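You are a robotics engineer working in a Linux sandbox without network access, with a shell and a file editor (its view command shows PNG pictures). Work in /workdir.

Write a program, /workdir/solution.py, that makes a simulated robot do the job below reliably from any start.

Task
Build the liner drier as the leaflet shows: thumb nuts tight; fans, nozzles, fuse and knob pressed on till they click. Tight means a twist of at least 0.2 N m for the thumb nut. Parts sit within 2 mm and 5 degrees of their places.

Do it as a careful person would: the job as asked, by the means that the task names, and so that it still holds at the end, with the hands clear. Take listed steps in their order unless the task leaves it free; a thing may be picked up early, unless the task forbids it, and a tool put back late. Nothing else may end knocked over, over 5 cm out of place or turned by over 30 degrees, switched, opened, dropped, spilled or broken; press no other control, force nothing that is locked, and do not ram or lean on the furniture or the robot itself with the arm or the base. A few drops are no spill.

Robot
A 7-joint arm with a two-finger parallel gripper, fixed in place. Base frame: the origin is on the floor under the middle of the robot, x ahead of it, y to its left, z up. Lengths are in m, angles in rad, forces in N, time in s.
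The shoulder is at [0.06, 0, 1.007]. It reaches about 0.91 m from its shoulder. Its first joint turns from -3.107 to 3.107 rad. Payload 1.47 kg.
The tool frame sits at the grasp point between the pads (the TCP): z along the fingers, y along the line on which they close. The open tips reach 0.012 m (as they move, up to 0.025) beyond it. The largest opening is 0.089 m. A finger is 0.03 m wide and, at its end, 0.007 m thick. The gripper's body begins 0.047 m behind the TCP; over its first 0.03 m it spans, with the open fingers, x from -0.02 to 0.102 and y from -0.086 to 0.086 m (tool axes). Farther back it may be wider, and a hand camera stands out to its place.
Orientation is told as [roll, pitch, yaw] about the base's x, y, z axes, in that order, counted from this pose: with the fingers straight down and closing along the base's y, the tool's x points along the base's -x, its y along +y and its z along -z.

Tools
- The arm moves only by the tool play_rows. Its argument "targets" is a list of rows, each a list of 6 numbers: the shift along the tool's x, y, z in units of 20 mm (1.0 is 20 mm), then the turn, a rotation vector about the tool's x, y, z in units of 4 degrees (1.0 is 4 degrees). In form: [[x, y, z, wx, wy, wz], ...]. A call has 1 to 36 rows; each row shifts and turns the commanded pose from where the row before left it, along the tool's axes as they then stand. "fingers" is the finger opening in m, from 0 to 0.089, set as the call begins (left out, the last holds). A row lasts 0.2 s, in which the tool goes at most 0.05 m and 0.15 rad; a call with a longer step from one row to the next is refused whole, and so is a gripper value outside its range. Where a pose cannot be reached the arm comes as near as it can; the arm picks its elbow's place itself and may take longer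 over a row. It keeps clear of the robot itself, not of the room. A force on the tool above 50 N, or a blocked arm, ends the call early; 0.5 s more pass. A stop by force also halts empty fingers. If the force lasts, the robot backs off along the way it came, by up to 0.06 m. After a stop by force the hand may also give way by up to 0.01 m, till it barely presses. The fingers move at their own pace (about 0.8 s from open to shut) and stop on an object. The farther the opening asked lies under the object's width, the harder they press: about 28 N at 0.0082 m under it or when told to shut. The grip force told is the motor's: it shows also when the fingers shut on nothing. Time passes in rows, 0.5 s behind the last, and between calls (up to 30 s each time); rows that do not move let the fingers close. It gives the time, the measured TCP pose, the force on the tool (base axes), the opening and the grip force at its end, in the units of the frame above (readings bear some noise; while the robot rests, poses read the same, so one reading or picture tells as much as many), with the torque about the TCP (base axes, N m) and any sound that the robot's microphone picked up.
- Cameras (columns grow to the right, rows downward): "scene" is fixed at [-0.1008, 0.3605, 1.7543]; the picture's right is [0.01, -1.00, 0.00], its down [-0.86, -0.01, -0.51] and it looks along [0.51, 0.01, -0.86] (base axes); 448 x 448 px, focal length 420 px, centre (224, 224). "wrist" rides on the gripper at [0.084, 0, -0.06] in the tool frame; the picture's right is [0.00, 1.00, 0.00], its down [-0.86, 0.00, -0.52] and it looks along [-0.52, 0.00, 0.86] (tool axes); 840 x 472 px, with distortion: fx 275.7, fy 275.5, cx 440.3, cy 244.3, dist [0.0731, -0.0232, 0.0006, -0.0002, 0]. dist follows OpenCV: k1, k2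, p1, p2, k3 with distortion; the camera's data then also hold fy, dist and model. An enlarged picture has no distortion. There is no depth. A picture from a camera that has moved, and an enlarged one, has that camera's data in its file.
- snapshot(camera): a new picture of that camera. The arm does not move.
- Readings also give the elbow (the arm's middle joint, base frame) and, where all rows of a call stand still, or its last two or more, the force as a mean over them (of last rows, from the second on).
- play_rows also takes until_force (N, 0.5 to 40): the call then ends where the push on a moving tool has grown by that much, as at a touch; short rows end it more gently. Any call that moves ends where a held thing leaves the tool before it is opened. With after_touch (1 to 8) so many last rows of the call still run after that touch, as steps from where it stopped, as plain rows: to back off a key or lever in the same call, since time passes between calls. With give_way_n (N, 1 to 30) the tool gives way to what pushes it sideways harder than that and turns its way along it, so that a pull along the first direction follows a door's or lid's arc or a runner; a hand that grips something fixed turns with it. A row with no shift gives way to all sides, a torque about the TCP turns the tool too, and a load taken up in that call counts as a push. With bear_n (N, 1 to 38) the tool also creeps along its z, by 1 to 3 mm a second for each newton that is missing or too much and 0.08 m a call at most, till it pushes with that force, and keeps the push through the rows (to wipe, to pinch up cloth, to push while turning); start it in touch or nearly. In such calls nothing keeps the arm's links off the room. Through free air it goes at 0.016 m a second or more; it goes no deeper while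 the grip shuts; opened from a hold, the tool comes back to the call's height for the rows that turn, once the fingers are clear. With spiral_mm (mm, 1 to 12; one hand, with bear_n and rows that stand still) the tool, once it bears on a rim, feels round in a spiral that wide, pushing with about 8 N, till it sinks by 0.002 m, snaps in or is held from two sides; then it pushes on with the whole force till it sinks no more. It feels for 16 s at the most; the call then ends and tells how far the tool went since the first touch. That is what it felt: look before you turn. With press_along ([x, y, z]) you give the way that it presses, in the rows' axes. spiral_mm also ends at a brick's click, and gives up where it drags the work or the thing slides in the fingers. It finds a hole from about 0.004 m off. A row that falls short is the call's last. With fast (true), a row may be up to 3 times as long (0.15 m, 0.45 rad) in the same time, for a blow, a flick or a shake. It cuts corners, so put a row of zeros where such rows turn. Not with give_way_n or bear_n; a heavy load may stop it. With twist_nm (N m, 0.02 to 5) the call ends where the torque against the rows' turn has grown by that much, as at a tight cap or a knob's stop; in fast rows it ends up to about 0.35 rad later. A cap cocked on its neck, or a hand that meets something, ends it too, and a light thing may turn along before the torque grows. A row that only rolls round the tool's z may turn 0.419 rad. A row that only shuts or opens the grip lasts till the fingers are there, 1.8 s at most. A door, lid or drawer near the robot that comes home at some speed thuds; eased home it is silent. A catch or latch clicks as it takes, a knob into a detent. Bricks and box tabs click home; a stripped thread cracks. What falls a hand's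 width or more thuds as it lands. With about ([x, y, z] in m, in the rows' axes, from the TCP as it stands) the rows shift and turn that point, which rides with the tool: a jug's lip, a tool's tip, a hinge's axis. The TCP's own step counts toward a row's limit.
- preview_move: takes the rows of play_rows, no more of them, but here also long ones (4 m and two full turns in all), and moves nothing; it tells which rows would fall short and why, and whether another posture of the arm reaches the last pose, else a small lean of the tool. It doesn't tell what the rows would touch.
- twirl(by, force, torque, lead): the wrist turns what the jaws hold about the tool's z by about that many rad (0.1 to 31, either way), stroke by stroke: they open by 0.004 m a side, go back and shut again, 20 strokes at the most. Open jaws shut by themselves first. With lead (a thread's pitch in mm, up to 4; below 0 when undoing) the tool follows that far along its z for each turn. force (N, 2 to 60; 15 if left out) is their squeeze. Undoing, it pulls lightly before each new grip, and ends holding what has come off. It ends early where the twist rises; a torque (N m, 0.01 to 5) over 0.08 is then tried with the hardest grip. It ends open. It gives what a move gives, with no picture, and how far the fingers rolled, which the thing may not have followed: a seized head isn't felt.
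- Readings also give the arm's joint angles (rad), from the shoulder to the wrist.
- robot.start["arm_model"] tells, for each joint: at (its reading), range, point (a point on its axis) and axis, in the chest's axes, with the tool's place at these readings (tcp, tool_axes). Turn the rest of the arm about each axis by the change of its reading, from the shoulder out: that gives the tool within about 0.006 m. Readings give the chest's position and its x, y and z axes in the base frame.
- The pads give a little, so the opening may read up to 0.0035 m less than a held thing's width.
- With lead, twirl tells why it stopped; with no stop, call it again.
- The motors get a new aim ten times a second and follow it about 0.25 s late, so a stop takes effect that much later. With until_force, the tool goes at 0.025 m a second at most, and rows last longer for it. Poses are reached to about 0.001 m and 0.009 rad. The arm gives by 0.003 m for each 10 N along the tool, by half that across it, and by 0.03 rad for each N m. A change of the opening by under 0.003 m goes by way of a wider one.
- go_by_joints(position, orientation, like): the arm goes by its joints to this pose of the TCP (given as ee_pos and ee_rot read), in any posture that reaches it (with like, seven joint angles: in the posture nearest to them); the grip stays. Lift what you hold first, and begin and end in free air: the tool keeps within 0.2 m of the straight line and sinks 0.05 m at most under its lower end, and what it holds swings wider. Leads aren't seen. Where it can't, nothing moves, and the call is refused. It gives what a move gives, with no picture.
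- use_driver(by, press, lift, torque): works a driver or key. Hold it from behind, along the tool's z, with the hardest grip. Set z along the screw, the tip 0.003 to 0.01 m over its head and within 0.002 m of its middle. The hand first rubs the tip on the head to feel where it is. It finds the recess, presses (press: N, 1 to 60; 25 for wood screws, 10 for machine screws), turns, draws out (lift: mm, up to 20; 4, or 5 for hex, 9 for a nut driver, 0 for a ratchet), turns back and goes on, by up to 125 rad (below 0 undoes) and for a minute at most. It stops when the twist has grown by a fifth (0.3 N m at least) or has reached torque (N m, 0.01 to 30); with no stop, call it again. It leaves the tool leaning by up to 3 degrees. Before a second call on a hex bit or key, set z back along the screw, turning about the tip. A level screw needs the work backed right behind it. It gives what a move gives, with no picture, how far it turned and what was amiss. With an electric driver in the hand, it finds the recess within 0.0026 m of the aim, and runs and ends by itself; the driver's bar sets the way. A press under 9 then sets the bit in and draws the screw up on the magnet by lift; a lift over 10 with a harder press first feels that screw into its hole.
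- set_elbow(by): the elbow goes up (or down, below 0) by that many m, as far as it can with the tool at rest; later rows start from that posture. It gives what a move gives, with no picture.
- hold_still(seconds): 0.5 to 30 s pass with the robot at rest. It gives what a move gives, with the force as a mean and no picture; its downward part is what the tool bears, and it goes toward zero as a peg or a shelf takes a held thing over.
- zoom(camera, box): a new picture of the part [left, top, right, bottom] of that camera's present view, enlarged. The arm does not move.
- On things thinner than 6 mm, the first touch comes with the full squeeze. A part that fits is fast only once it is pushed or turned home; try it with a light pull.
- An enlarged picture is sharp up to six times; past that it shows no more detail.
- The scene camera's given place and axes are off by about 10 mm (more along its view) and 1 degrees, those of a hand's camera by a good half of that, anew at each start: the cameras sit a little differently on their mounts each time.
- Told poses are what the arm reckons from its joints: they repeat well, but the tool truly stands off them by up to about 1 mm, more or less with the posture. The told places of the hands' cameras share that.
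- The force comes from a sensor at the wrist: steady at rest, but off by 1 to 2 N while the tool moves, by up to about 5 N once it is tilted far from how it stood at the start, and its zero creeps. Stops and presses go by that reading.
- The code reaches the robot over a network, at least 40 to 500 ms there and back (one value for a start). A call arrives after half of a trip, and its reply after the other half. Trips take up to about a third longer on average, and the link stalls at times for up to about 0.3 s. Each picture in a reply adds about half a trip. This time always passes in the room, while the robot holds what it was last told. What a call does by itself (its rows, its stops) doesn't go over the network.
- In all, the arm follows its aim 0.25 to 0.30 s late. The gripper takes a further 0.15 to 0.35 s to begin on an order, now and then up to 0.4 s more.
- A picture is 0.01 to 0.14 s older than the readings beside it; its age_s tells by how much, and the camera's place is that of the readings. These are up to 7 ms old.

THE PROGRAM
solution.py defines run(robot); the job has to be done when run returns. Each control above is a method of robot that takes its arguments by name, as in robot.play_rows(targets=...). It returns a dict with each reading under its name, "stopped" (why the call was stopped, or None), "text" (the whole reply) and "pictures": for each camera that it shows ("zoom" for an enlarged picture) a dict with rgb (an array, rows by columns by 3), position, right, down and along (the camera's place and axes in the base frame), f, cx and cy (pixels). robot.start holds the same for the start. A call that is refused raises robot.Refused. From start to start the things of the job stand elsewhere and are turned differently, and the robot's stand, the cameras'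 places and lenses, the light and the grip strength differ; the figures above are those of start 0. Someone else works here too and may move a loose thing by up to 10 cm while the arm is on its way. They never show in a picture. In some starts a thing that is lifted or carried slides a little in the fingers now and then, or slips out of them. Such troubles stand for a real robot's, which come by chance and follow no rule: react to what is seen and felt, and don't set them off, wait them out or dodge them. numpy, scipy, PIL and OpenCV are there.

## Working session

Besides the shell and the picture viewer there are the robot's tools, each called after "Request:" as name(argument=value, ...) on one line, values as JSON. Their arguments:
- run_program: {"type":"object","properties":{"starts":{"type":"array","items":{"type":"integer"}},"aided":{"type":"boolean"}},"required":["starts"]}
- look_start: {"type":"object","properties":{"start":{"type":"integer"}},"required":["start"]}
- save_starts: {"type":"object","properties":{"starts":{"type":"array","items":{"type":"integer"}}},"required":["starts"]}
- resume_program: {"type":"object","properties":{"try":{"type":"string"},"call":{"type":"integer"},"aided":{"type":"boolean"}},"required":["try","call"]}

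Start 0 reads:
time_s: 0.0
ee_pos: [0.3916, 0.0057, 1.0795]
ee_rot: [0.0, 0.002, 0.0]
wrist_force: [0.0, 0.0, 0.0]
wrist_torque: [0.0, 0.0, 0.0]
grip_width: 0.0888
grasp_force: 0.0
joint angles: [1.433, -0.997, -0.815, 2.122, -0.674, 1.78, -2.393]
elbow: [0.0671, -0.2299, 1.1959]
chest position: [0.0001, -0.0001, 1.007]
chest axes: [[1.0, 0.0, 0.0], [0.0, 1.0, 0.0], [0.0, 0.0, 1.0]]
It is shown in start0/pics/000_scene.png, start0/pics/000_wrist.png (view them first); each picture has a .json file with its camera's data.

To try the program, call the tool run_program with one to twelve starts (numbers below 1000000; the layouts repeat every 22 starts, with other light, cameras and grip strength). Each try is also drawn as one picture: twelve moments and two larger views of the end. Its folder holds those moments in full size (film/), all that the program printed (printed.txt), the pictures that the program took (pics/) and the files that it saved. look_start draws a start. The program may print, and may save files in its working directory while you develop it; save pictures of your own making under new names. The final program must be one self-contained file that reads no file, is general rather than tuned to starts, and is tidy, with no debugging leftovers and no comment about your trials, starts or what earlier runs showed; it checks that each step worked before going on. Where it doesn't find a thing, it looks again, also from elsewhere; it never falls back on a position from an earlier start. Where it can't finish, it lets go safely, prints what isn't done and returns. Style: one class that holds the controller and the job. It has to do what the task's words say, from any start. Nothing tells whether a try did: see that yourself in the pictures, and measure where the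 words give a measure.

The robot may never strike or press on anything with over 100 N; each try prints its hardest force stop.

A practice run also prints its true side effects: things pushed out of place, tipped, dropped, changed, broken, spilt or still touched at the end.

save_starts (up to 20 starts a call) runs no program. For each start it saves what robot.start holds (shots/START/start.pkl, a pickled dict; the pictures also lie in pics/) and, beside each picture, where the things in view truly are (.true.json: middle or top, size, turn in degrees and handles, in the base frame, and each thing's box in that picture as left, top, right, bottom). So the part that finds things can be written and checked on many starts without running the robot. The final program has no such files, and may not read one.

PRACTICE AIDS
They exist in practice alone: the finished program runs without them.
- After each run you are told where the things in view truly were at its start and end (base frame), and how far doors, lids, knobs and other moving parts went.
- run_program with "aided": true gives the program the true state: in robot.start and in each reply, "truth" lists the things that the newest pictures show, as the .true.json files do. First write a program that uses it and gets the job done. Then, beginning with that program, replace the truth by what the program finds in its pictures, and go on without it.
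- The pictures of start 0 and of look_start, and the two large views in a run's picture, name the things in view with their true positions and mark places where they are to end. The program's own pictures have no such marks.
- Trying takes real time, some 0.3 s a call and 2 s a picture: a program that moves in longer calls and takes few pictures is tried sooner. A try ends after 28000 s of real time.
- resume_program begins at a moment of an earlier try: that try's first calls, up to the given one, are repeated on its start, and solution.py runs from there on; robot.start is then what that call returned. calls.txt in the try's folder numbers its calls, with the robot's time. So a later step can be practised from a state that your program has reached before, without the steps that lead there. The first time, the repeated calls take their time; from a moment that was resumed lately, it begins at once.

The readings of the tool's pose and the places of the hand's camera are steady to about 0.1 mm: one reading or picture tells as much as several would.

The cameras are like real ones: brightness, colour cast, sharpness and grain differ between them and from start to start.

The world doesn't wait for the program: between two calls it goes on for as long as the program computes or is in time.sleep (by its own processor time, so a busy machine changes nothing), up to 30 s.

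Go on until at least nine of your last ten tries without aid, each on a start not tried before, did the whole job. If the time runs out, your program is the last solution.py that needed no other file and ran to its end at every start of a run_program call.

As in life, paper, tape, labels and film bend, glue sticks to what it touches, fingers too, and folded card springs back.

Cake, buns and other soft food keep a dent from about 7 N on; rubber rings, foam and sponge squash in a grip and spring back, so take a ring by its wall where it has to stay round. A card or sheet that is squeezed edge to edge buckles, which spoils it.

```bash
cd /workdir; ls -laR . | head -50; cat start0/pics/*.json; nproc; python3 -V
```

```text
.:
total 16
drwxr-xr-x  4 agent agent 4096 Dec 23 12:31 .
drwxr-xr-x 22 root  root  4096 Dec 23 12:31 ..
drwxr-xr-x  2 agent agent 4096 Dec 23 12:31 pics
drwxr-xr-x  3 agent agent 4096 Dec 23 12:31 start0

./pics:
total 8
drwxr-xr-x 2 agent agent 4096 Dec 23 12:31 .
drwxr-xr-x 4 agent agent 4096 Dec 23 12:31 ..

./start0:
total 12
drwxr-xr-x 3 agent agent 4096 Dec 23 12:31 .
drwxr-xr-x 4 agent agent 4096 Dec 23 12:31 ..
drwxr-xr-x 2 agent agent 4096 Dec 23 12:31 pics

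./start0/pics:
total 912
drwxr-xr-x 2 agent agent   4096 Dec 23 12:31 .
drwxr-xr-x 3 agent agent   4096 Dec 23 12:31 ..
-rw-r--r-- 1 agent agent    199 Jan  1  1970 000_scene.json
-rw-r--r-- 1 agent agent 298689 Jan  1  1970 000_scene.png
-rw-r--r-- 1 agent agent    276 Jan  1  1970 000_wrist.json
-rw-r--r-- 1 agent agent 616871 Jan  1  1970 000_wrist.png
{"position": [-0.1008, 0.3605, 1.7543], "right": [0.0123, -0.9999, 0.0], "down": [-0.8579, -0.0105, -0.5137], "along": [0.5137, 0.0063, -0.8579], "f": 419.9, "cx": 224.0, "cy": 224.0, "age_s": 0.084}{"position": [0.3076, 0.0064, 1.1401], "right": [0.0011, 1.0, -0.0006], "down": [0.8558, -0.0007, 0.5172], "along": [0.5172, -0.0011, -0.8558], "f": 275.7, "cx": 440.3, "cy": 244.3, "fy": 275.5, "dist": [0.0731, -0.0232, 0.0006, -0.0002, 0], "model": "radial", "age_s": 0.079}2
Python 3.13.15
```

View /workdir/start0/pics/000_scene.png

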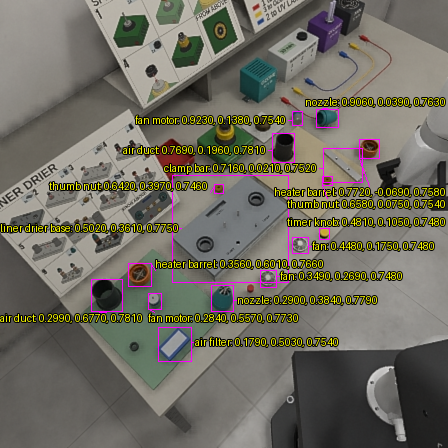

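View /workdir/start0/pics/000_wrist.png

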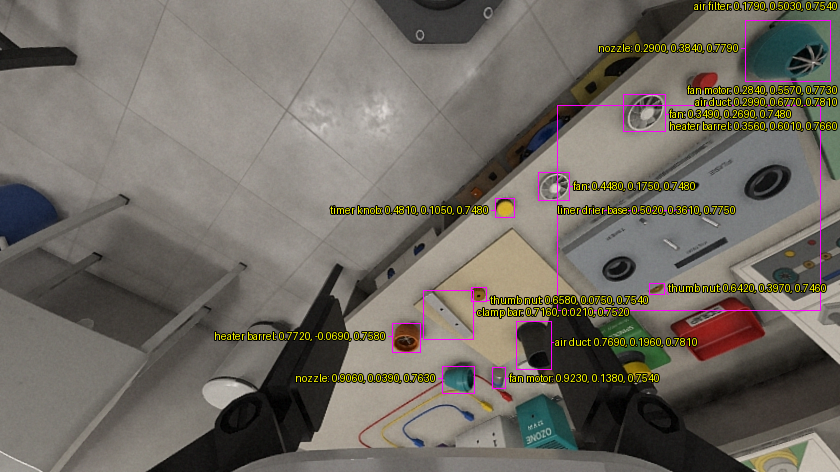

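Request:
save_starts(starts=[0,1,2,3,4,5,6,7,8,9,10,11,12,13,14,15,16,17,18,19])

```text
shots/0: start.pkl, pics/000_scene.true.json, pics/000_wrist.true.json
shots/1: start.pkl, pics/000_scene.true.json, pics/000_wrist.true.json
shots/2: start.pkl, pics/000_scene.true.json, pics/000_wrist.true.json
shots/3: start.pkl, pics/000_scene.true.json, pics/000_wrist.true.json
shots/4: start.pkl, pics/000_scene.true.json, pics/000_wrist.true.json
shots/5: start.pkl, pics/000_scene.true.json, pics/000_wrist.true.json
shots/6: start.pkl, pics/000_scene.true.json, pics/000_wrist.true.json
shots/7: start.pkl, pics/000_scene.true.json, pics/000_wrist.true.json
shots/8: start.pkl, pics/000_scene.true.json, pics/000_wrist.true.json
shots/9: start.pkl, pics/000_scene.true.json, pics/000_wrist.true.json
shots/10: start.pkl, pics/000_scene.true.json, pics/000_wrist.true.json
shots/11: start.pkl, pics/000_scene.true.json, pics/000_wrist.true.json
shots/12: start.pkl, pics/000_scene.true.json, pics/000_wrist.true.json
shots/13: start.pkl, pics/000_scene.true.json, pics/000_wrist.true.json
shots/14: start.pkl, pics/000_scene.true.json, pics/000_wrist.true.json
shots/15: start.pkl, pics/000_scene.true.json, pics/000_wrist.true.json
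shots/16: start.pkl, pics/000_scene.true.json, pics/000_wrist.true.json
shots/17: start.pkl, pics/000_scene.true.json, pics/000_wrist.true.json
shots/18: start.pkl, pics/000_scene.true.json, pics/000_wrist.true.json
shots/19: start.pkl, pics/000_scene.true.json, pics/000_wrist.true.json
```

Request:
look_start(start=1)

```text
time_s: 0.0
ee_pos: [0.1369, 0.5, 0.9975]
ee_rot: [0.0, 0.0, -0.002]
wrist_force: [0.0, 0.0, 0.0]
wrist_torque: [0.0, 0.0, 0.0]
grip_width: 0.0888
grasp_force: 0.1
joint angles: [1.408, 0.103, 0.009, 1.831, 0.0, 1.21, -1.723]
elbow: [0.0729, 0.0809, 1.2931]
chest position: [-0.0001, -0.0001, 1.007]
chest axes: [[1.0, 0.0, 0.0], [0.0, 1.0, 0.0], [0.0, 0.0, 1.0]]
pictures: runs/002_start1/pics/000_scene.png, runs/002_start1/pics/000_wrist.png
```

```bash
cd /workdir; ls -R shots/0 runs; cat shots/0/pics/000_scene.true.json; echo; cat shots/0/pics/000_wrist.true.json; python3 -c "
import pickle
s=pickle.load(open('shots/0/start.pkl','rb'))
for k,v in s.items():
    if k!='pictures': print(k,':',v)
for k,v in s['pictures'].items(): print(k,{a:(b.shape if a=='rgb' else b) for a,b in v.items()})
"; pip list 2>/dev/null; free -g
```

```text
runs:
002_start1

runs/002_start1:
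pics

runs/002_start1/pics:
000_scene.json
000_scene.png
000_wrist.json
000_wrist.png

shots/0:
pics
start.pkl

shots/0/pics:
000_scene.json
000_scene.png
000_scene.true.json
000_wrist.json
000_wrist.png
000_wrist.true.json
{"time_s": 0.0, "things": [{"name": "liner drier base", "centre": [0.502, 0.361, 0.775], "size": [0.29, 0.16, 0.071], "yaw": -45.0, "tilt": 0, "foot_top_z": [0.74, 0.811], "box": [172, 175, 288, 282]}, {"name": "fan motor", "centre": [0.284, 0.557, 0.773], "size": [0.028, 0.028, 0.05], "yaw": -26.0, "tilt": 0, "foot_top_z": [0.748, 0.798], "box": [148, 293, 161, 309]}, {"name": "air duct", "centre": [0.299, 0.677, 0.781], "size": [0.066, 0.066, 0.066], "yaw": -131.0, "tilt": 0, "foot_top_z": [0.748, 0.814], "box": [91, 279, 122, 311]}, {"name": "heater barrel", "centre": [0.356, 0.601, 0.766], "size": [0.054, 0.054, 0.036], "yaw": -26.0, "tilt": 0, "foot_top_z": [0.748, 0.784], "box": [128, 263, 151, 286]}, {"name": "fan motor", "centre": [0.923, 0.138, 0.754], "size": [0.028, 0.028, 0.05], "yaw": 89.0, "tilt": 90, "foot_top_z": [0.737, 0.77], "box": [292, 111, 302, 125]}, {"name": "air duct", "centre": [0.769, 0.196, 0.781], "size": [0.066, 0.066, 0.066], "yaw": -45.0, "tilt": 0, "foot_top_z": [0.748, 0.814], "box": [272, 133, 294, 162]}, {"name": "heater barrel", "centre": [0.772, -0.069, 0.758], "size": [0.054, 0.054, 0.036], "yaw": -72.0, "tilt": 0, "foot_top_z": [0.74, 0.776], "box": [359, 139, 379, 158]}, {"name": "clamp bar", "centre": [0.716, 0.021, 0.752], "size": [0.143, 0.022, 0.009], "yaw": 36.0, "tilt": 0, "foot_top_z": [0.748, 0.757], "box": [323, 148, 362, 182]}, {"name": "air filter", "centre": [0.179, 0.503, 0.754], "size": [0.07, 0.012, 0.042], "yaw": -43.0, "tilt": 90, "foot_top_z": [0.748, 0.76], "box": [158, 327, 191, 361]}, {"name":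 "fan", "centre": [0.448, 0.175, 0.748], "size": [0.042, 0.042, 0.016], "yaw": -93.0, "tilt": 0, "foot_top_z": [0.74, 0.756], "box": [292, 237, 308, 253]}, {"name": "nozzle", "centre": [0.29, 0.384, 0.779], "size": [0.054, 0.054, 0.069], "yaw": 124.0, "tilt": 16, "foot_top_z": [0.737, 0.821], "box": [211, 285, 233, 311]}, {"name": "thumb nut", "centre": [0.642, 0.397, 0.746], "size": [0.027, 0.027, 0.012], "yaw": -116.0, "tilt": 0, "foot_top_z": [0.74, 0.752], "box": [214, 184, 223, 193]}, {"name": "fan", "centre": [0.349, 0.269, 0.748], "size": [0.042, 0.042, 0.016], "yaw": 9.0, "tilt": 0, "foot_top_z": [0.74, 0.756], "box": [260, 270, 276, 287]}, {"name": "nozzle", "centre": [0.906, 0.039, 0.763], "size": [0.054, 0.054, 0.069], "yaw": -42.0, "tilt": 105, "foot_top_z": [0.725, 0.801], "box": [316, 109, 338, 127]}, {"name": "thumb nut", "centre": [0.658, 0.075, 0.754], "size": [0.027, 0.027, 0.012], "yaw": -67.0, "tilt": 0, "foot_top_z": [0.748, 0.76], "box": [322, 176, 332, 185]}, {"name": "timer knob", "centre": [0.481, 0.105, 0.748], "size": [0.027, 0.027, 0.017], "yaw": 173.0, "tilt": 0, "foot_top_z": [0.74, 0.757], "box": [319, 228, 329, 239]}]}
{"time_s": 0.0, "things": [{"name": "liner drier base", "centre": [0.502, 0.361, 0.775], "size": [0.29, 0.16, 0.071], "yaw": -45.0, "tilt": 0, "foot_top_z": [0.74, 0.811], "box": [557, 105, 820, 310]}, {"name": "fan motor", "centre": [0.284, 0.557, 0.773], "size": [0.028, 0.028, 0.05], "yaw": -26.0, "tilt": 0, "foot_top_z": [0.748, 0.798], "box": [880, 40, 921, 85]}, {"name": "air duct", "centre": [0.299, 0.677, 0.781], "size": [0.066, 0.066, 0.066], "yaw": -131.0, "tilt": 0, "foot_top_z": [0.748, 0.814], "box": [916, 76, 928, 111]}, {"name": "heater barrel", "centre": [0.356, 0.601, 0.766], "size": [0.054, 0.054, 0.036], "yaw":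 -26.0, "tilt": 0, "foot_top_z": [0.748, 0.784], "box": [873, 96, 933, 152]}, {"name": "fan motor", "centre": [0.923, 0.138, 0.754], "size": [0.028, 0.028, 0.05], "yaw": 89.0, "tilt": 90, "foot_top_z": [0.737, 0.77], "box": [492, 367, 505, 388]}, {"name": "air duct", "centre": [0.769, 0.196, 0.781], "size": [0.066, 0.066, 0.066], "yaw": -45.0, "tilt": 0, "foot_top_z": [0.748, 0.814], "box": [516, 321, 551, 369]}, {"name": "heater barrel", "centre": [0.772, -0.069, 0.758], "size": [0.054, 0.054, 0.036], "yaw": -72.0, "tilt": 0, "foot_top_z": [0.74, 0.776], "box": [392, 323, 420, 352]}, {"name": "clamp bar", "centre": [0.716, 0.021, 0.752], "size": [0.143, 0.022, 0.009], "yaw": 36.0, "tilt": 0, "foot_top_z": [0.748, 0.757], "box": [423, 290, 473, 339]}, {"name": "air filter", "centre": [0.179, 0.503, 0.754], "size": [0.07, 0.012, 0.042], "yaw": -43.0, "tilt": 90, "foot_top_z": [0.748, 0.76], "box": [860, -34, 891, 15]}, {"name": "fan", "centre": [0.448, 0.175, 0.748], "size": [0.042, 0.042, 0.016], "yaw": -93.0, "tilt": 0, "foot_top_z": [0.74, 0.756], "box": [538, 172, 569, 200]}, {"name": "nozzle", "centre": [0.29, 0.384, 0.779], "size": [0.054, 0.054, 0.069], "yaw": 124.0, "tilt": 16, "foot_top_z": [0.737, 0.821], "box": [745, 20, 830, 81]}, {"name": "thumb nut", "centre": [0.642, 0.397, 0.746], "size": [0.027, 0.027, 0.012], "yaw": -116.0, "tilt": 0, "foot_top_z": [0.74, 0.752], "box": [649, 283, 664, 294]}, {"name": "fan", "centre": [0.349, 0.269, 0.748], "size": [0.042, 0.042, 0.016], "yaw": 9.0, "tilt": 0, "foot_top_z": [0.74, 0.756], "box": [623, 94, 665, 131]}, {"name": "nozzle", "centre": [0.906, 0.039, 0.763], "size": [0.054, 0.054, 0.069], "yaw": -42.0, "tilt": 105, "foot_top_z": [0.725, 0.801], "box": [442, 366, 474, 393]}, {"name": "thumb nut", "centre": [0.658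, 0.075, 0.754], "size": [0.027, 0.027, 0.012], "yaw": -67.0, "tilt": 0, "foot_top_z": [0.748, 0.76], "box": [471, 287, 486, 301]}, {"name": "timer knob", "centre": [0.481, 0.105, 0.748], "size": [0.027, 0.027, 0.017], "yaw": 173.0, "tilt": 0, "foot_top_z": [0.74, 0.757], "box": [495, 198, 514, 217]}]}stopped : None
text : time_s: 0.0
ee_pos: [0.3916, 0.0057, 1.0795]
ee_rot: [0.0, 0.002, 0.0]
wrist_force: [0.0, 0.0, 0.0]
wrist_torque: [0.0, 0.0, 0.0]
grip_width: 0.0888
grasp_force: 0.0
joint angles: [1.433, -0.997, -0.815, 2.122, -0.674, 1.78, -2.393]
elbow: [0.0671, -0.2299, 1.1959]
chest position: [0.0001, -0.0001, 1.007]
chest axes: [[1.0, 0.0, 0.0], [0.0, 1.0, 0.0], [0.0, 0.0, 1.0]]
time_s : 0.0
ee_pos : [0.3916, 0.0057, 1.0795]
ee_rot : [0.0, 0.002, 0.0]
wrist_force : [0.0, 0.0, 0.0]
wrist_torque : [0.0, 0.0, 0.0]
grip_width : 0.0888
grasp_force : 0.0
joint angles : [1.433, -0.997, -0.815, 2.122, -0.674, 1.78, -2.393]
elbow : [0.0671, -0.2299, 1.1959]
chest position : [0.0001, -0.0001, 1.007]
chest axes : [[1.0, 0.0, 0.0], [0.0, 1.0, 0.0], [0.0, 0.0, 1.0]]
arm_model : {'at': [1.43344, -0.99693, -0.81437, 2.12197, -0.67352, 1.77989, -2.39302], 'range': [[-3.05433, 3.05433], [-2.02458, 2.05949], [-3.05433, 3.05433], [-0.05236, 3.15905], [-3.05433, 3.05433], [-1.65806, 3.10669], [-3.05433, 3.05433]], 'point': [[0.06, 0.0, 0.0], [0.06, 0.0, 0.0], [0.0263, -0.2437, 0.1591], [0.0668, -0.2296, 0.1893], [0.3362, -0.0457, 0.3194], [0.3362, -0.0457, 0.3194], [0.3919, 0.0059, 0.2223]], 'axis': [[0.0, 0.0, 1.0], [-0.9906, 0.137, 0.0], [-0.115, -0.8319, 0.5429], [-0.6258, 0.4851, 0.6107], [0.7174, 0.6652, 0.2067], [-0.68, 0.7332, 0.0006], [-0.0011, -0.0002, -1.0]], 'slides': [False, False, False, False, False, False, False], 'tcp': [0.3917, 0.0059, 0.0725], 'tool_axes': [[-1.0,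 0.0008, 0.0011], [0.0008, 1.0, -0.0002], [-0.0011, -0.0002, -1.0]]}
scene {'position': array([-0.1008,  0.3605,  1.7543]), 'right': array([ 0.0123, -0.9999,  0.    ]), 'down': array([-0.8579, -0.0105, -0.5137]), 'along': array([ 0.5137,  0.0063, -0.8579]), 'f': 419.9, 'cx': 224.0, 'cy': 224.0, 'age_s': 0.084, 'rgb': (448, 448, 3)}
wrist {'position': array([0.3076, 0.0064, 1.1401]), 'right': array([ 1.1e-03,  1.0e+00, -6.0e-04]), 'down': array([ 8.558e-01, -7.000e-04,  5.172e-01]), 'along': array([ 0.5172, -0.0011, -0.8558]), 'f': 275.7, 'cx': 440.3, 'cy': 244.3, 'fy': 275.5, 'dist': array([ 0.0731, -0.0232,  0.0006, -0.0002,  0.    ]), 'model': 'radial', 'age_s': 0.079, 'rgb': (472, 840, 3)}
               total        used        free      shared  buff/cache   available
Mem:               3           0           3           0           0           3
Swap:              0           0           0
```

View /workdir/runs/002_start1/pics/000_scene.png

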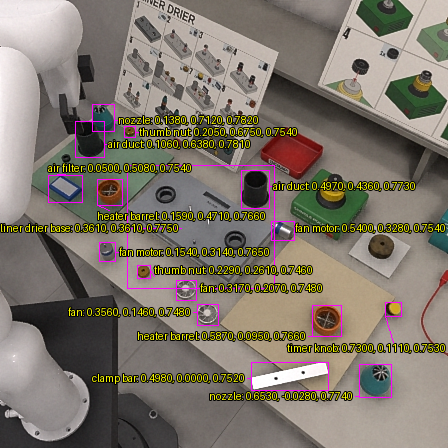

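View /workdir/runs/002_start1/pics/000_wrist.png

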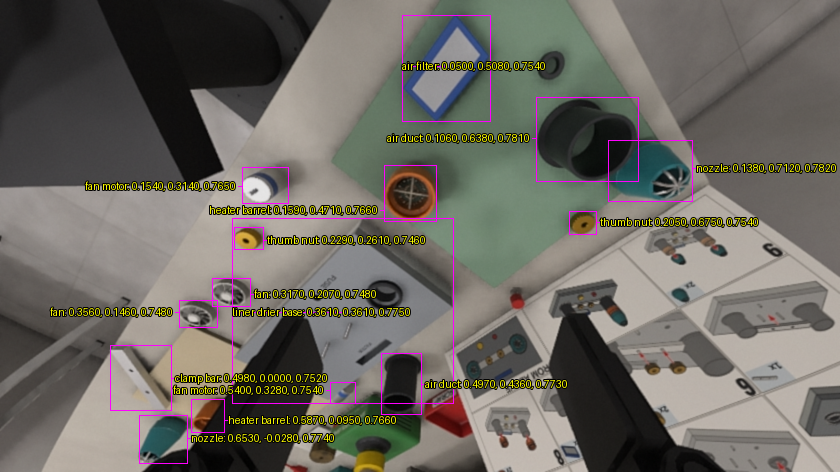

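```bash
cd /workdir; cat > mont.py <<'E'
import sys
from PIL import Image, ImageDraw
def mont(files,out,cols=4,size=None,labels=None):
    ims=[Image.open(f).convert('RGB') if isinstance(f,str) else Image.fromarray(f) for f in files]
    if size: ims=[im.resize(size,Image.LANCZOS) for im in ims]
    w=max(i.width for i in ims);h=max(i.height for i in ims)
    rows=(len(ims)+cols-1)//cols
    M=Image.new('RGB',(w*cols,h*rows))
    d=ImageDraw.Draw(M)
    for k,im in enumerate(ims):
        M.paste(im,(k%cols*w,k//cols*h))
        if labels: d.text((k%cols*w+3,k//cols*h+3),str(labels[k]),fill=(255,255,0))
    M.save(out)
if __name__=='__main__':
    mont(sys.argv[3:],sys.argv[1],int(sys.argv[2]),labels=[f[-28:] for f in sys.argv[3:]])
E
mkdir -p v; python3 mont.py v/a.png 4 shots/{0,1,2,3,4,5,6,7,8,9,10,11}/pics/000_scene.png;  python3 mont.py v/b.png 4 shots/{12,13,14,15,16,17,18,19}/pics/000_scene.png
python3 -c "
import pickle,json,numpy as np
for i in range(20):
    s=pickle.load(open(f'shots/{i}/start.pkl','rb'))
    t=json.load(open(f'shots/{i}/pics/000_scene.true.json'))['things']
    b=[x for x in t if x['name']=='liner drier base'][0]
    p=s['pictures']['scene']
    print(i,s['ee_pos'],s['ee_rot'],s['chest position'],b['centre'],b['yaw'],len(t),p['position'],p['along'],p['f'])
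"
```

```text
0 [0.3916, 0.0057, 1.0795] [0.0, 0.002, 0.0] [0.0001, -0.0001, 1.007] [0.502, 0.361, 0.775] -45.0 16 [-0.1008  0.3605  1.7543] [ 0.5137  0.0063 -0.8579] 419.9
1 [0.1369, 0.5, 0.9975] [0.0, 0.0, -0.002] [-0.0001, -0.0001, 1.007] [0.361, 0.361, 0.775] -45.0 16 [ 0.3612 -0.3012  1.7246] [ 0.0598  0.5631 -0.8242] 517.3
2 [0.3913, 0.1095, 1.0436] [-0.002, 0.0, -0.002] [-0.0001, -0.0001, 1.007] [0.396, 0.272, 0.775] -116.0 16 [-0.6778  0.6285  1.6396] [ 0.769  -0.1977 -0.6079] 615.4
3 [0.0688, 0.4711, 1.0668] [0.0, 0.0, 0.0] [0.0001, 0.0001, 1.0069] [0.431, 0.361, 0.775] -45.0 16 [ 0.6667 -0.5689  1.9218] [-0.1894  0.609  -0.7702] 614.6
4 [0.4094, -0.0769, 1.0481] [0.0, 0.0, 0.0] [-0.0001, -0.0002, 1.0069] [0.442, 0.356, 0.775] -44.0 16 [-0.4775  0.6456  1.8686] [ 0.6133 -0.2044 -0.763 ] 589.8
5 [0.5131, 0.0139, 1.0215] [0.0, 0.0, 0.0] [-0.0, 0.0001, 1.0073] [0.431, 0.431, 0.775] -45.0 16 [-0.4886  0.6026  1.9088] [ 0.6018 -0.103  -0.792 ] 602.2
6 [0.3693, 0.1296, 1.0282] [0.0, 0.0, 0.0] [-0.0, 0.0, 1.007] [0.431, 0.29, 0.775] -45.0 16 [-0.2689  0.6832  1.4804] [ 0.6077 -0.3807 -0.697 ] 424.8
7 [0.2752, 0.3158, 1.0455] [0.0, 0.0, 0.0] [0.0002, 0.0001, 1.0072] [0.468, 0.409, 0.775] -42.0 16 [ 0.6131 -0.3556  1.6181] [-0.1658  0.6358 -0.7538] 434.1
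8 [0.3967, 0.3358, 1.1052] [0.0, 0.0, 0.0] [0.0001, -0.0001, 1.007] [0.445, 0.247, 0.775] 35.0 16 [ 0.557  -0.7993  1.4618] [-0.0039  0.8164 -0.5775] 455.6
9 [0.132, 0.4189, 1.0743] [0.002, -0.002, 0.0] [-0.0001, -0.0001, 1.0071] [0.364, 0.378, 0.775] -44.0 16 [ 0.2461 -0.4431  1.5111] [ 0.1148  0.7455 -0.6566] 496.0
10 [0.4618, -0.0461, 1.0088] [0.0, 0.0, 0.0] [0.0001, -0.0, 1.0071] [0.544, 0.311, 0.775] -42.0 16 [-0.2234  0.5274  1.5878] [ 0.6249 -0.1833 -0.7589] 403.0
11 [0.3804, 0.0945, 1.0983] [0.003, -0.002, 0.002] [-0.0001, 0.0002, 1.0072] [0.536, 0.033, 0.775] 18.0 16 [-0.0448  1.052   1.5988] [ 0.4258 -0.7024 -0.5705] 583.0
12 [0.3212, 0.4212, 1.0202] [0.0, -0.002, 0.0] [0.0, 0.0, 1.0069] [0.497, 0.299, 0.775] -48.0 16 [ 0.4729 -0.5108  1.6118] [-0.0009  0.6531 -0.7573] 409.9
13 [0.4192, -0.1972, 1.0422] [-0.002, 0.0, 0.002] [0.0002, -0.0001, 1.007] [0.502, 0.219, 0.775] -45.0 16 [-0.2138  0.5759  1.4929] [ 0.66   -0.334  -0.6729] 433.6
14 [0.4213, 0.3285, 1.0395] [0.0, -0.002, 0.0] [-0.0001, 0.0, 1.0069] [0.461, 0.334, 0.775] -42.0 16 [-0.2369  0.4904  1.622 ] [ 0.5798 -0.1213 -0.8057] 436.9
15 [0.2941, 0.3567, 1.0212] [-0.002, 0.004, -0.007] [-0.0, 0.0003, 1.007] [0.537, 0.255, 0.775] -45.0 16 [ 0.4362 -0.0698  1.8538] [ 0.1506  0.2601 -0.9538] 397.4
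16 [0.2027, 0.3918, 1.066] [0.0, 0.0, 0.0] [-0.0, 0.0, 1.0069] [0.537, 0.325, 0.775] -45.0 16 [ 0.9079 -0.8431  1.7246] [-0.242   0.7373 -0.6307] 615.4
17 [0.4604, 0.0443, 1.026] [0.0, 0.0, 0.001] [-0.0001, 0.0001, 1.0069] [0.458, 0.37, 0.775] -40.0 16 [-0.901   0.7857  1.9932] [ 0.7095 -0.2129 -0.6718] 615.4
18 [0.376, -0.1171, 1.0646] [0.0, 0.0, 0.0] [-0.0, 0.0001, 1.007] [0.473, 0.317, 0.775] -42.0 16 [ 0.6205 -0.468   1.5836] [-0.0528  0.6882 -0.7236] 516.9
19 [0.4019, 0.329, 1.075] [0.0, 0.0, 0.0] [-0.0001, -0.0, 1.0069] [0.373, 0.354, 0.775] 44.0 16 [-0.3405  0.2563  1.6401] [ 0.5985  0.1401 -0.7888] 487.7
```

View /workdir/v/a.png

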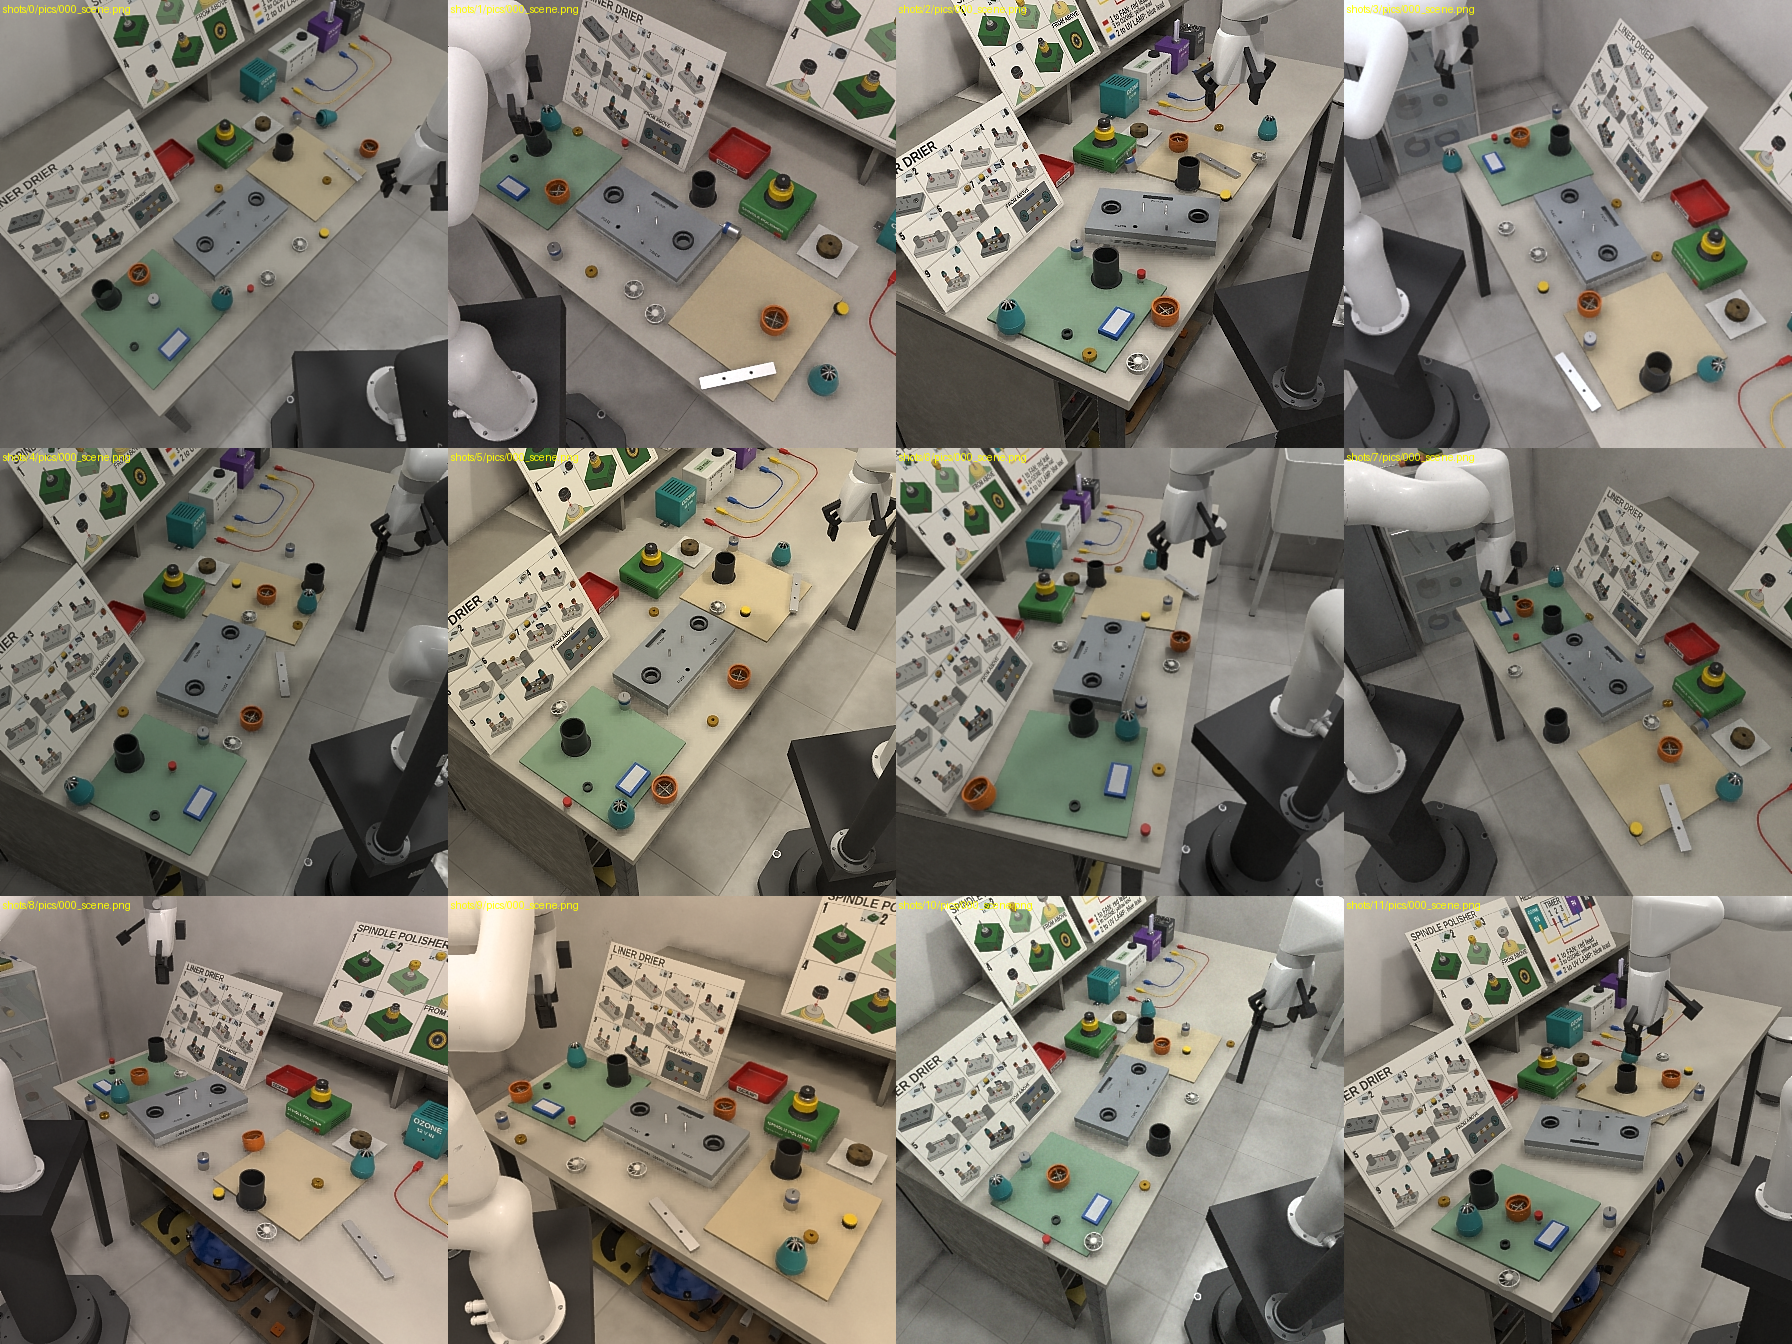

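View /workdir/v/b.png

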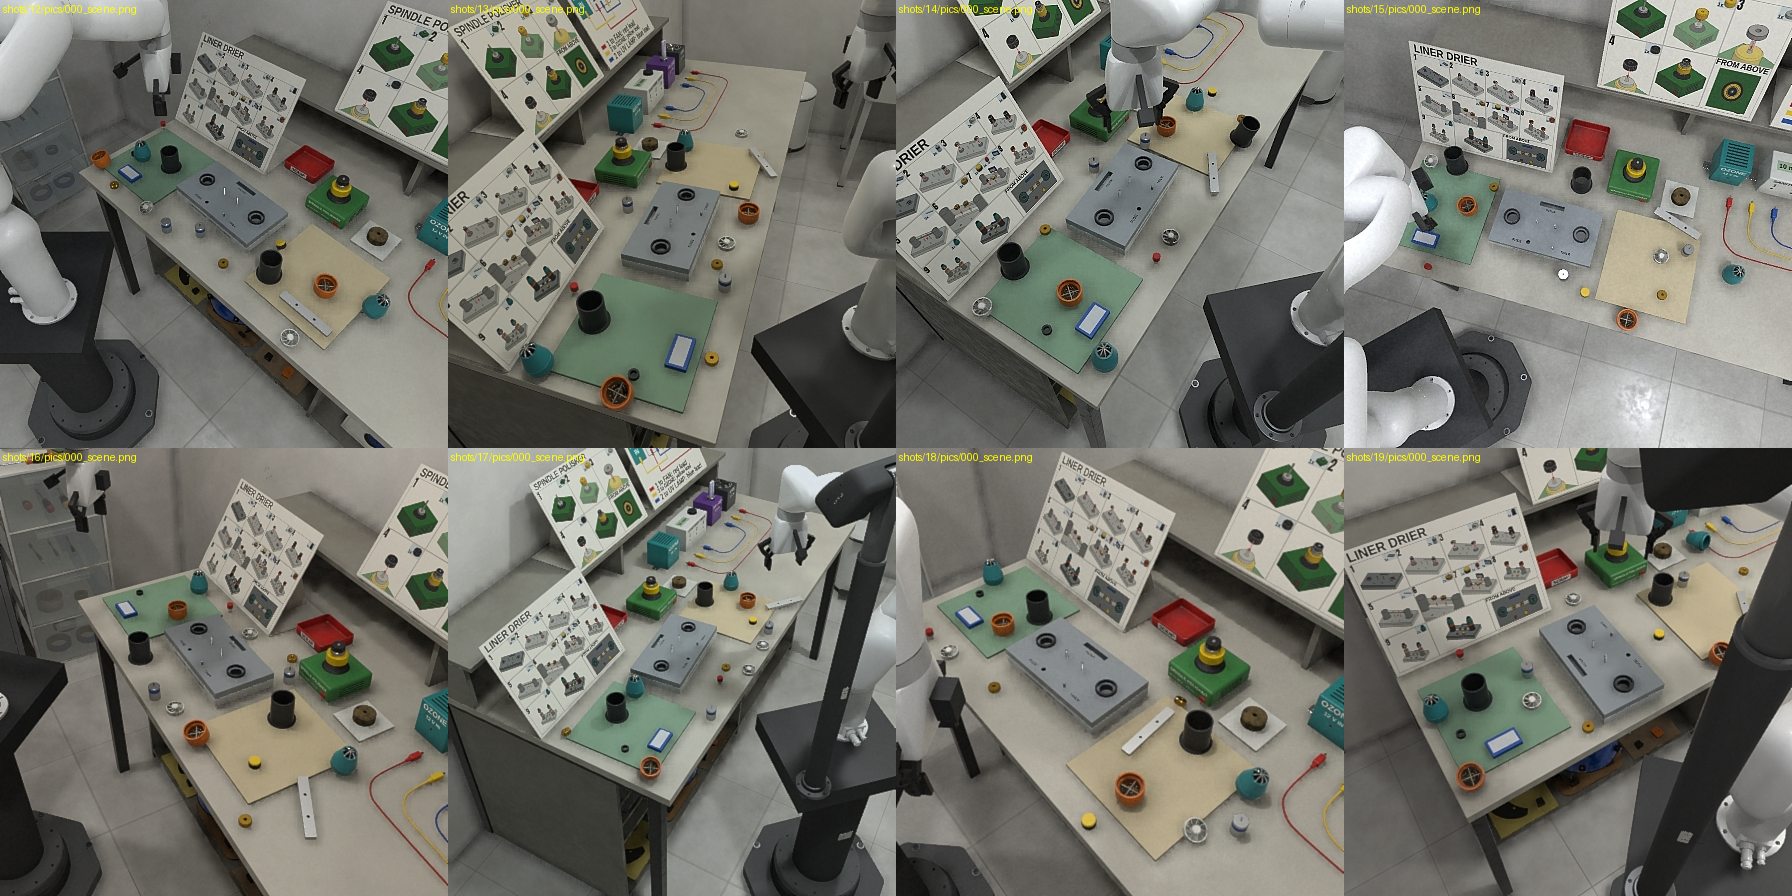

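```bash
cd /workdir; cat > solution.py <<'E'
from PIL import Image
def run(robot):
    r=robot.zoom(camera='scene',box=[150,35,300,185])
    print(r['text']); print({k:(v.shape if k=='rgb' else v) for k,v in r['pictures']['zoom'].items()})
    for y in (50,85,120):
        for x in (150,190,230):
            r=robot.zoom(camera='scene',box=[x,y,x+74,y+74])
    r=robot.zoom(camera='wrist',box=[300,100,440,240])
    print({k:(v.shape if k=='rgb' else v) for k,v in r['pictures']['zoom'].items()})
    r=robot.zoom(camera='wrist',box=[200,100,600,340])
    print({k:(v.shape if k=='rgb' else v) for k,v in r['pictures']['zoom'].items()})
    print(dir(robot))
E
python3 -c "
import pickle,json,numpy as np
for i in range(20):
    t=json.load(open(f'shots/{i}/pics/000_scene.true.json'))['things']
    print(i,[(x['name'],x['tilt'],x['centre']) for x in t if x['tilt'] not in (0,) and x['name']!='air filter'], [(x['tilt'],x['yaw']) for x in t if x['name']=='air filter'])
"
```

```text
0 [('fan motor', 90, [0.923, 0.138, 0.754]), ('nozzle', 16, [0.29, 0.384, 0.779]), ('nozzle', 105, [0.906, 0.039, 0.763])] [(90, -43.0)]
1 [('fan motor', 90, [0.54, 0.328, 0.754]), ('clamp bar', 7, [0.498, 0.0, 0.752]), ('timer knob', 27, [0.73, 0.111, 0.753])] [(90, -43.0)]
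2 [('fan motor', 22, [0.653, 0.256, 0.768]), ('timer knob', 28, [0.454, 0.069, 0.753])] [(90, -45.0)]
3 [('nozzle', 17, [0.788, 0.086, 0.779])] [(90, -45.0)]
4 [('fan', 12, [0.217, 0.386, 0.751]), ('nozzle', 16, [0.2, 0.734, 0.779])] [(90, -47.0)]
5 [('fan', 12, [0.33, 0.72, 0.751])] [(90, -45.0)]
6 [('heater barrel', 17, [0.229, 0.672, 0.764])] [(90, -43.0)]
7 [('fan motor', 90, [0.757, 0.306, 0.754]), ('thumb nut', 33, [0.403, 0.624, 0.752]), ('thumb nut', 32, [0.671, 0.352, 0.752])] [(90, -49.0)]
8 [('heater barrel', 15, [0.618, 0.1, 0.763])] [(90, -45.0)]
9 [] [(90, -41.0)]
10 [('clamp bar', 25, [0.73, 0.303, 0.749]), ('nozzle', 16, [0.923, 0.113, 0.779])] [(90, -45.0)]
11 [('nozzle', 18, [0.635, -0.395, 0.779]), ('thumb nut', 40, [0.679, -0.171, 0.752])] [(90, -89.0)]
12 [('heater barrel', 15, [0.092, 0.492, 0.763]), ('fan', 13, [0.256, 0.296, 0.752]), ('nozzle', 3, [0.22, 0.515, 0.783]), ('nozzle', 13, [0.831, -0.032, 0.778]), ('timer knob', 30, [0.628, 0.161, 0.754])] [(90, -45.0)]
13 [('heater barrel', 19, [0.163, 0.501, 0.764]), ('clamp bar', 9, [0.645, -0.147, 0.752]), ('nozzle', 13, [0.29, 0.613, 0.778])] [(90, -45.0)]
14 [('air duct', 14, [0.6, -0.041, 0.78])] [(90, -45.0)]
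15 [('air duct', 13, [0.402, 0.569, 0.779])] [(90, -45.0)]
16 [('heater barrel', 17, [0.577, 0.051, 0.763]), ('clamp bar', 4, [0.843, -0.064, 0.749]), ('nozzle', 16, [0.901, 0.057, 0.779])] [(90, -45.0)]
17 [('heater barrel', 19, [0.042, 0.555, 0.764]), ('clamp bar', 7, [0.615, -0.063, 0.751]), ('thumb nut', 27, [0.234, 0.742, 0.751])] [(90, -43.0)]
18 [('fan', 21, [0.728, -0.032, 0.754]), ('nozzle', 15, [0.833, 0.058, 0.779]), ('thumb nut', 32, [0.703, 0.259, 0.752])] [(90, -45.0)]
19 [('heater barrel', 17, [0.024, 0.544, 0.763]), ('heater barrel', 13, [0.457, 0.075, 0.762]), ('nozzle', 105, [0.885, 0.162, 0.763])] [(90, -45.0)]
```

Request:
run_program(starts=[9], aided=true)

```text
start 9: the program ran to its end; ended at 1 s after 12 calls; force stops 0; side effects: none; picture: runs/003_start9/film.png
truly, at the start (base frame, m): liner drier base middle [0.364, 0.378, 0.775], turned -44.0 degrees; fan motor middle [-0.03, 0.491, 0.765], turned 10.0 degrees; air duct middle [0.251, 0.623, 0.781], turned -15.0 degrees; heater barrel middle [0.007, 0.584, 0.766], turned -57.0 degrees; fan motor middle [0.558, 0.149, 0.773], turned -74.0 degrees; air duct middle [0.581, 0.247, 0.781], turned 40.0 degrees; heater barrel middle [0.494, 0.45, 0.758], turned -163.0 degrees; clamp bar middle [0.324, 0.144, 0.744], turned -64.0 degrees; air filter middle [0.073, 0.525, 0.754], turned -41.0 degrees; fan middle [0.269, 0.295, 0.748], turned 156.0 degrees; nozzle middle [0.144, 0.717, 0.782], turned -19.0 degrees; thumb nut middle [0.014, 0.432, 0.746], turned -90.0 degrees; fan middle [0.14, 0.329, 0.748], turned 56.0 degrees; nozzle middle [0.515, 0.023, 0.782], turned 7.0 degrees; thumb nut middle [0.57, 0.069, 0.754], turned 39.0 degrees; timer knob middle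 [0.653, 0.091, 0.756], turned 123.0 degrees
truly, at the end (base frame, m): liner drier base middle [0.364, 0.378, 0.775], turned -44.0 degrees; fan motor middle [-0.03, 0.491, 0.765], turned 10.0 degrees; air duct middle [0.251, 0.623, 0.781], turned -15.0 degrees; heater barrel middle [0.007, 0.584, 0.766], turned -57.0 degrees; fan motor middle [0.558, 0.149, 0.773], turned -74.0 degrees; air duct middle [0.581, 0.247, 0.781], turned 40.0 degrees; heater barrel middle [0.494, 0.45, 0.758], turned -163.0 degrees; clamp bar middle [0.324, 0.144, 0.744], turned -64.0 degrees; air filter middle [0.073, 0.525, 0.754], turned -41.0 degrees; fan middle [0.269, 0.295, 0.748], turned 156.0 degrees; nozzle middle [0.144, 0.717, 0.782], turned -19.0 degrees; thumb nut middle [0.014, 0.432, 0.746], turned -90.0 degrees; fan middle [0.14, 0.329, 0.748], turned 56.0 degrees; nozzle middle [0.515, 0.023, 0.782], turned 7.0 degrees; thumb nut middle [0.57, 0.069, 0.754], turned 39.0 degrees; timer knob middle [0.653, 0.091, 0.756], turned 123.0 degrees
2.99 times; it has an f, cx and cy of its own
{'position': array([ 0.2461, -0.4431,  1.5111]), 'right': array([ 0.9884, -0.1521,  0.    ]), 'down': array([-0.0999, -0.6489, -0.7543]), 'along': array([ 0.1148,  0.7455, -0.6566]), 'f': 1481.3, 'cx': 221.0, 'cy': 564.5, 'age_s': 0.099, 'rgb': (448, 448, 3)}
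{'position': array([0.0458, 0.4182, 1.1382]), 'right': array([-2.0e-04,  1.0e+00,  2.6e-03]), 'down': array([ 0.8555, -0.0012,  0.5179]), 'along': array([ 0.5179,  0.0023, -0.8555]), 'f': 949.3, 'cx': 657.8, 'cy': 489.1, 'age_s': 0.09, 'rgb': (475, 840, 3)}
{'position': array([0.0458, 0.4182, 1.1382]), 'right': array([-2.0e-04,  1.0e+00,  2.6e-03]), 'down': array([ 0.8555, -0.0012,  0.5179]), 'along': array([ 0.5179,  0.0023, -0.8555]), 'f': 552.9, 'cx': 494.6, 'cy': 284.4, 'age_s': 0.1, 'rgb': (475, 840, 3)}
['Refused', '__class__', '__delattr__', '__dict__', '__dir__', '__doc__', '__eq__', '__firstlineno__', '__format__', '__ge__', '__getattr__', '__getattribute__', '__getstate__', '__gt__', '__hash__', '__init__', '__init_subclass__', '__le__', '__lt__', '__module__', '__ne__', '__new__', '__reduce__', '__reduce_ex__', '__repr__', '__setattr__', '__sizeof__', '__static_attributes__', '__str__', '__subclasshook__', '__weakref__', '_answer', '_n', 'start']
```

```bash
cd /workdir; ls runs/003_start9 runs/003_start9/*/; cat runs/003_start9/printed.txt; cat runs/003_start9/calls.txt; python3 mont.py v/a.png 3 $(ls runs/003_start9/pics/*zoom*.png | sed -n 2,10p)
```

```text
runs/003_start9:
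calls.txt
film
film.png
pics
printed.txt
solution.py

runs/003_start9/film/:
00_0s.png
01_0s.png
02_0s.png
03_0s.png
04_0s.png
05_0s.png
06_1s.png
07_1s.png
08_1s.png
09_1s.png
10_1s.png
11_1s.png

runs/003_start9/pics/:
000_scene.json
000_scene.png
000_wrist.json
000_wrist.png
001_zoom.json
001_zoom.png
002_zoom.json
002_zoom.png
003_zoom.json
003_zoom.png
004_zoom.json
004_zoom.png
005_zoom.json
005_zoom.png
006_zoom.json
006_zoom.png
007_zoom.json
007_zoom.png
008_zoom.json
008_zoom.png
009_zoom.json
009_zoom.png
010_zoom.json
010_zoom.png
011_zoom.json
011_zoom.png
012_zoom.json
012_zoom.png
2.99 times; it has an f, cx and cy of its own
{'position': array([ 0.2461, -0.4431,  1.5111]), 'right': array([ 0.9884, -0.1521,  0.    ]), 'down': array([-0.0999, -0.6489, -0.7543]), 'along': array([ 0.1148,  0.7455, -0.6566]), 'f': 1481.3, 'cx': 221.0, 'cy': 564.5, 'age_s': 0.099, 'rgb': (448, 448, 3)}
{'position': array([0.0458, 0.4182, 1.1382]), 'right': array([-2.0e-04,  1.0e+00,  2.6e-03]), 'down': array([ 0.8555, -0.0012,  0.5179]), 'along': array([ 0.5179,  0.0023, -0.8555]), 'f': 949.3, 'cx': 657.8, 'cy': 489.1, 'age_s': 0.09, 'rgb': (475, 840, 3)}
{'position': array([0.0458, 0.4182, 1.1382]), 'right': array([-2.0e-04,  1.0e+00,  2.6e-03]), 'down': array([ 0.8555, -0.0012,  0.5179]), 'along': array([ 0.5179,  0.0023, -0.8555]), 'f': 552.9, 'cx': 494.6, 'cy': 284.4, 'age_s': 0.1, 'rgb': (475, 840, 3)}
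['Refused', '__class__', '__delattr__', '__dict__', '__dir__', '__doc__', '__eq__', '__firstlineno__', '__format__', '__ge__', '__getattr__', '__getattribute__', '__getstate__', '__gt__', '__hash__', '__init__', '__init_subclass__', '__le__', '__lt__', '__module__', '__ne__', '__new__', '__reduce__', '__reduce_ex__', '__repr__', '__setattr__', '__sizeof__', '__static_attributes__', '__str__', '__subclasshook__', '__weakref__', '_answer', '_n', 'start']
1 0.1 s zoom
2 0.2 s zoom
3 0.3 s zoom
4 0.4 s zoom
5 0.5 s zoom
6 0.6 s zoom
7 0.7 s zoom
8 0.8 s zoom
9 0.9 s zoom
10 1.0 s zoom
11 1.1 s zoom
12 1.2 s zoom
```

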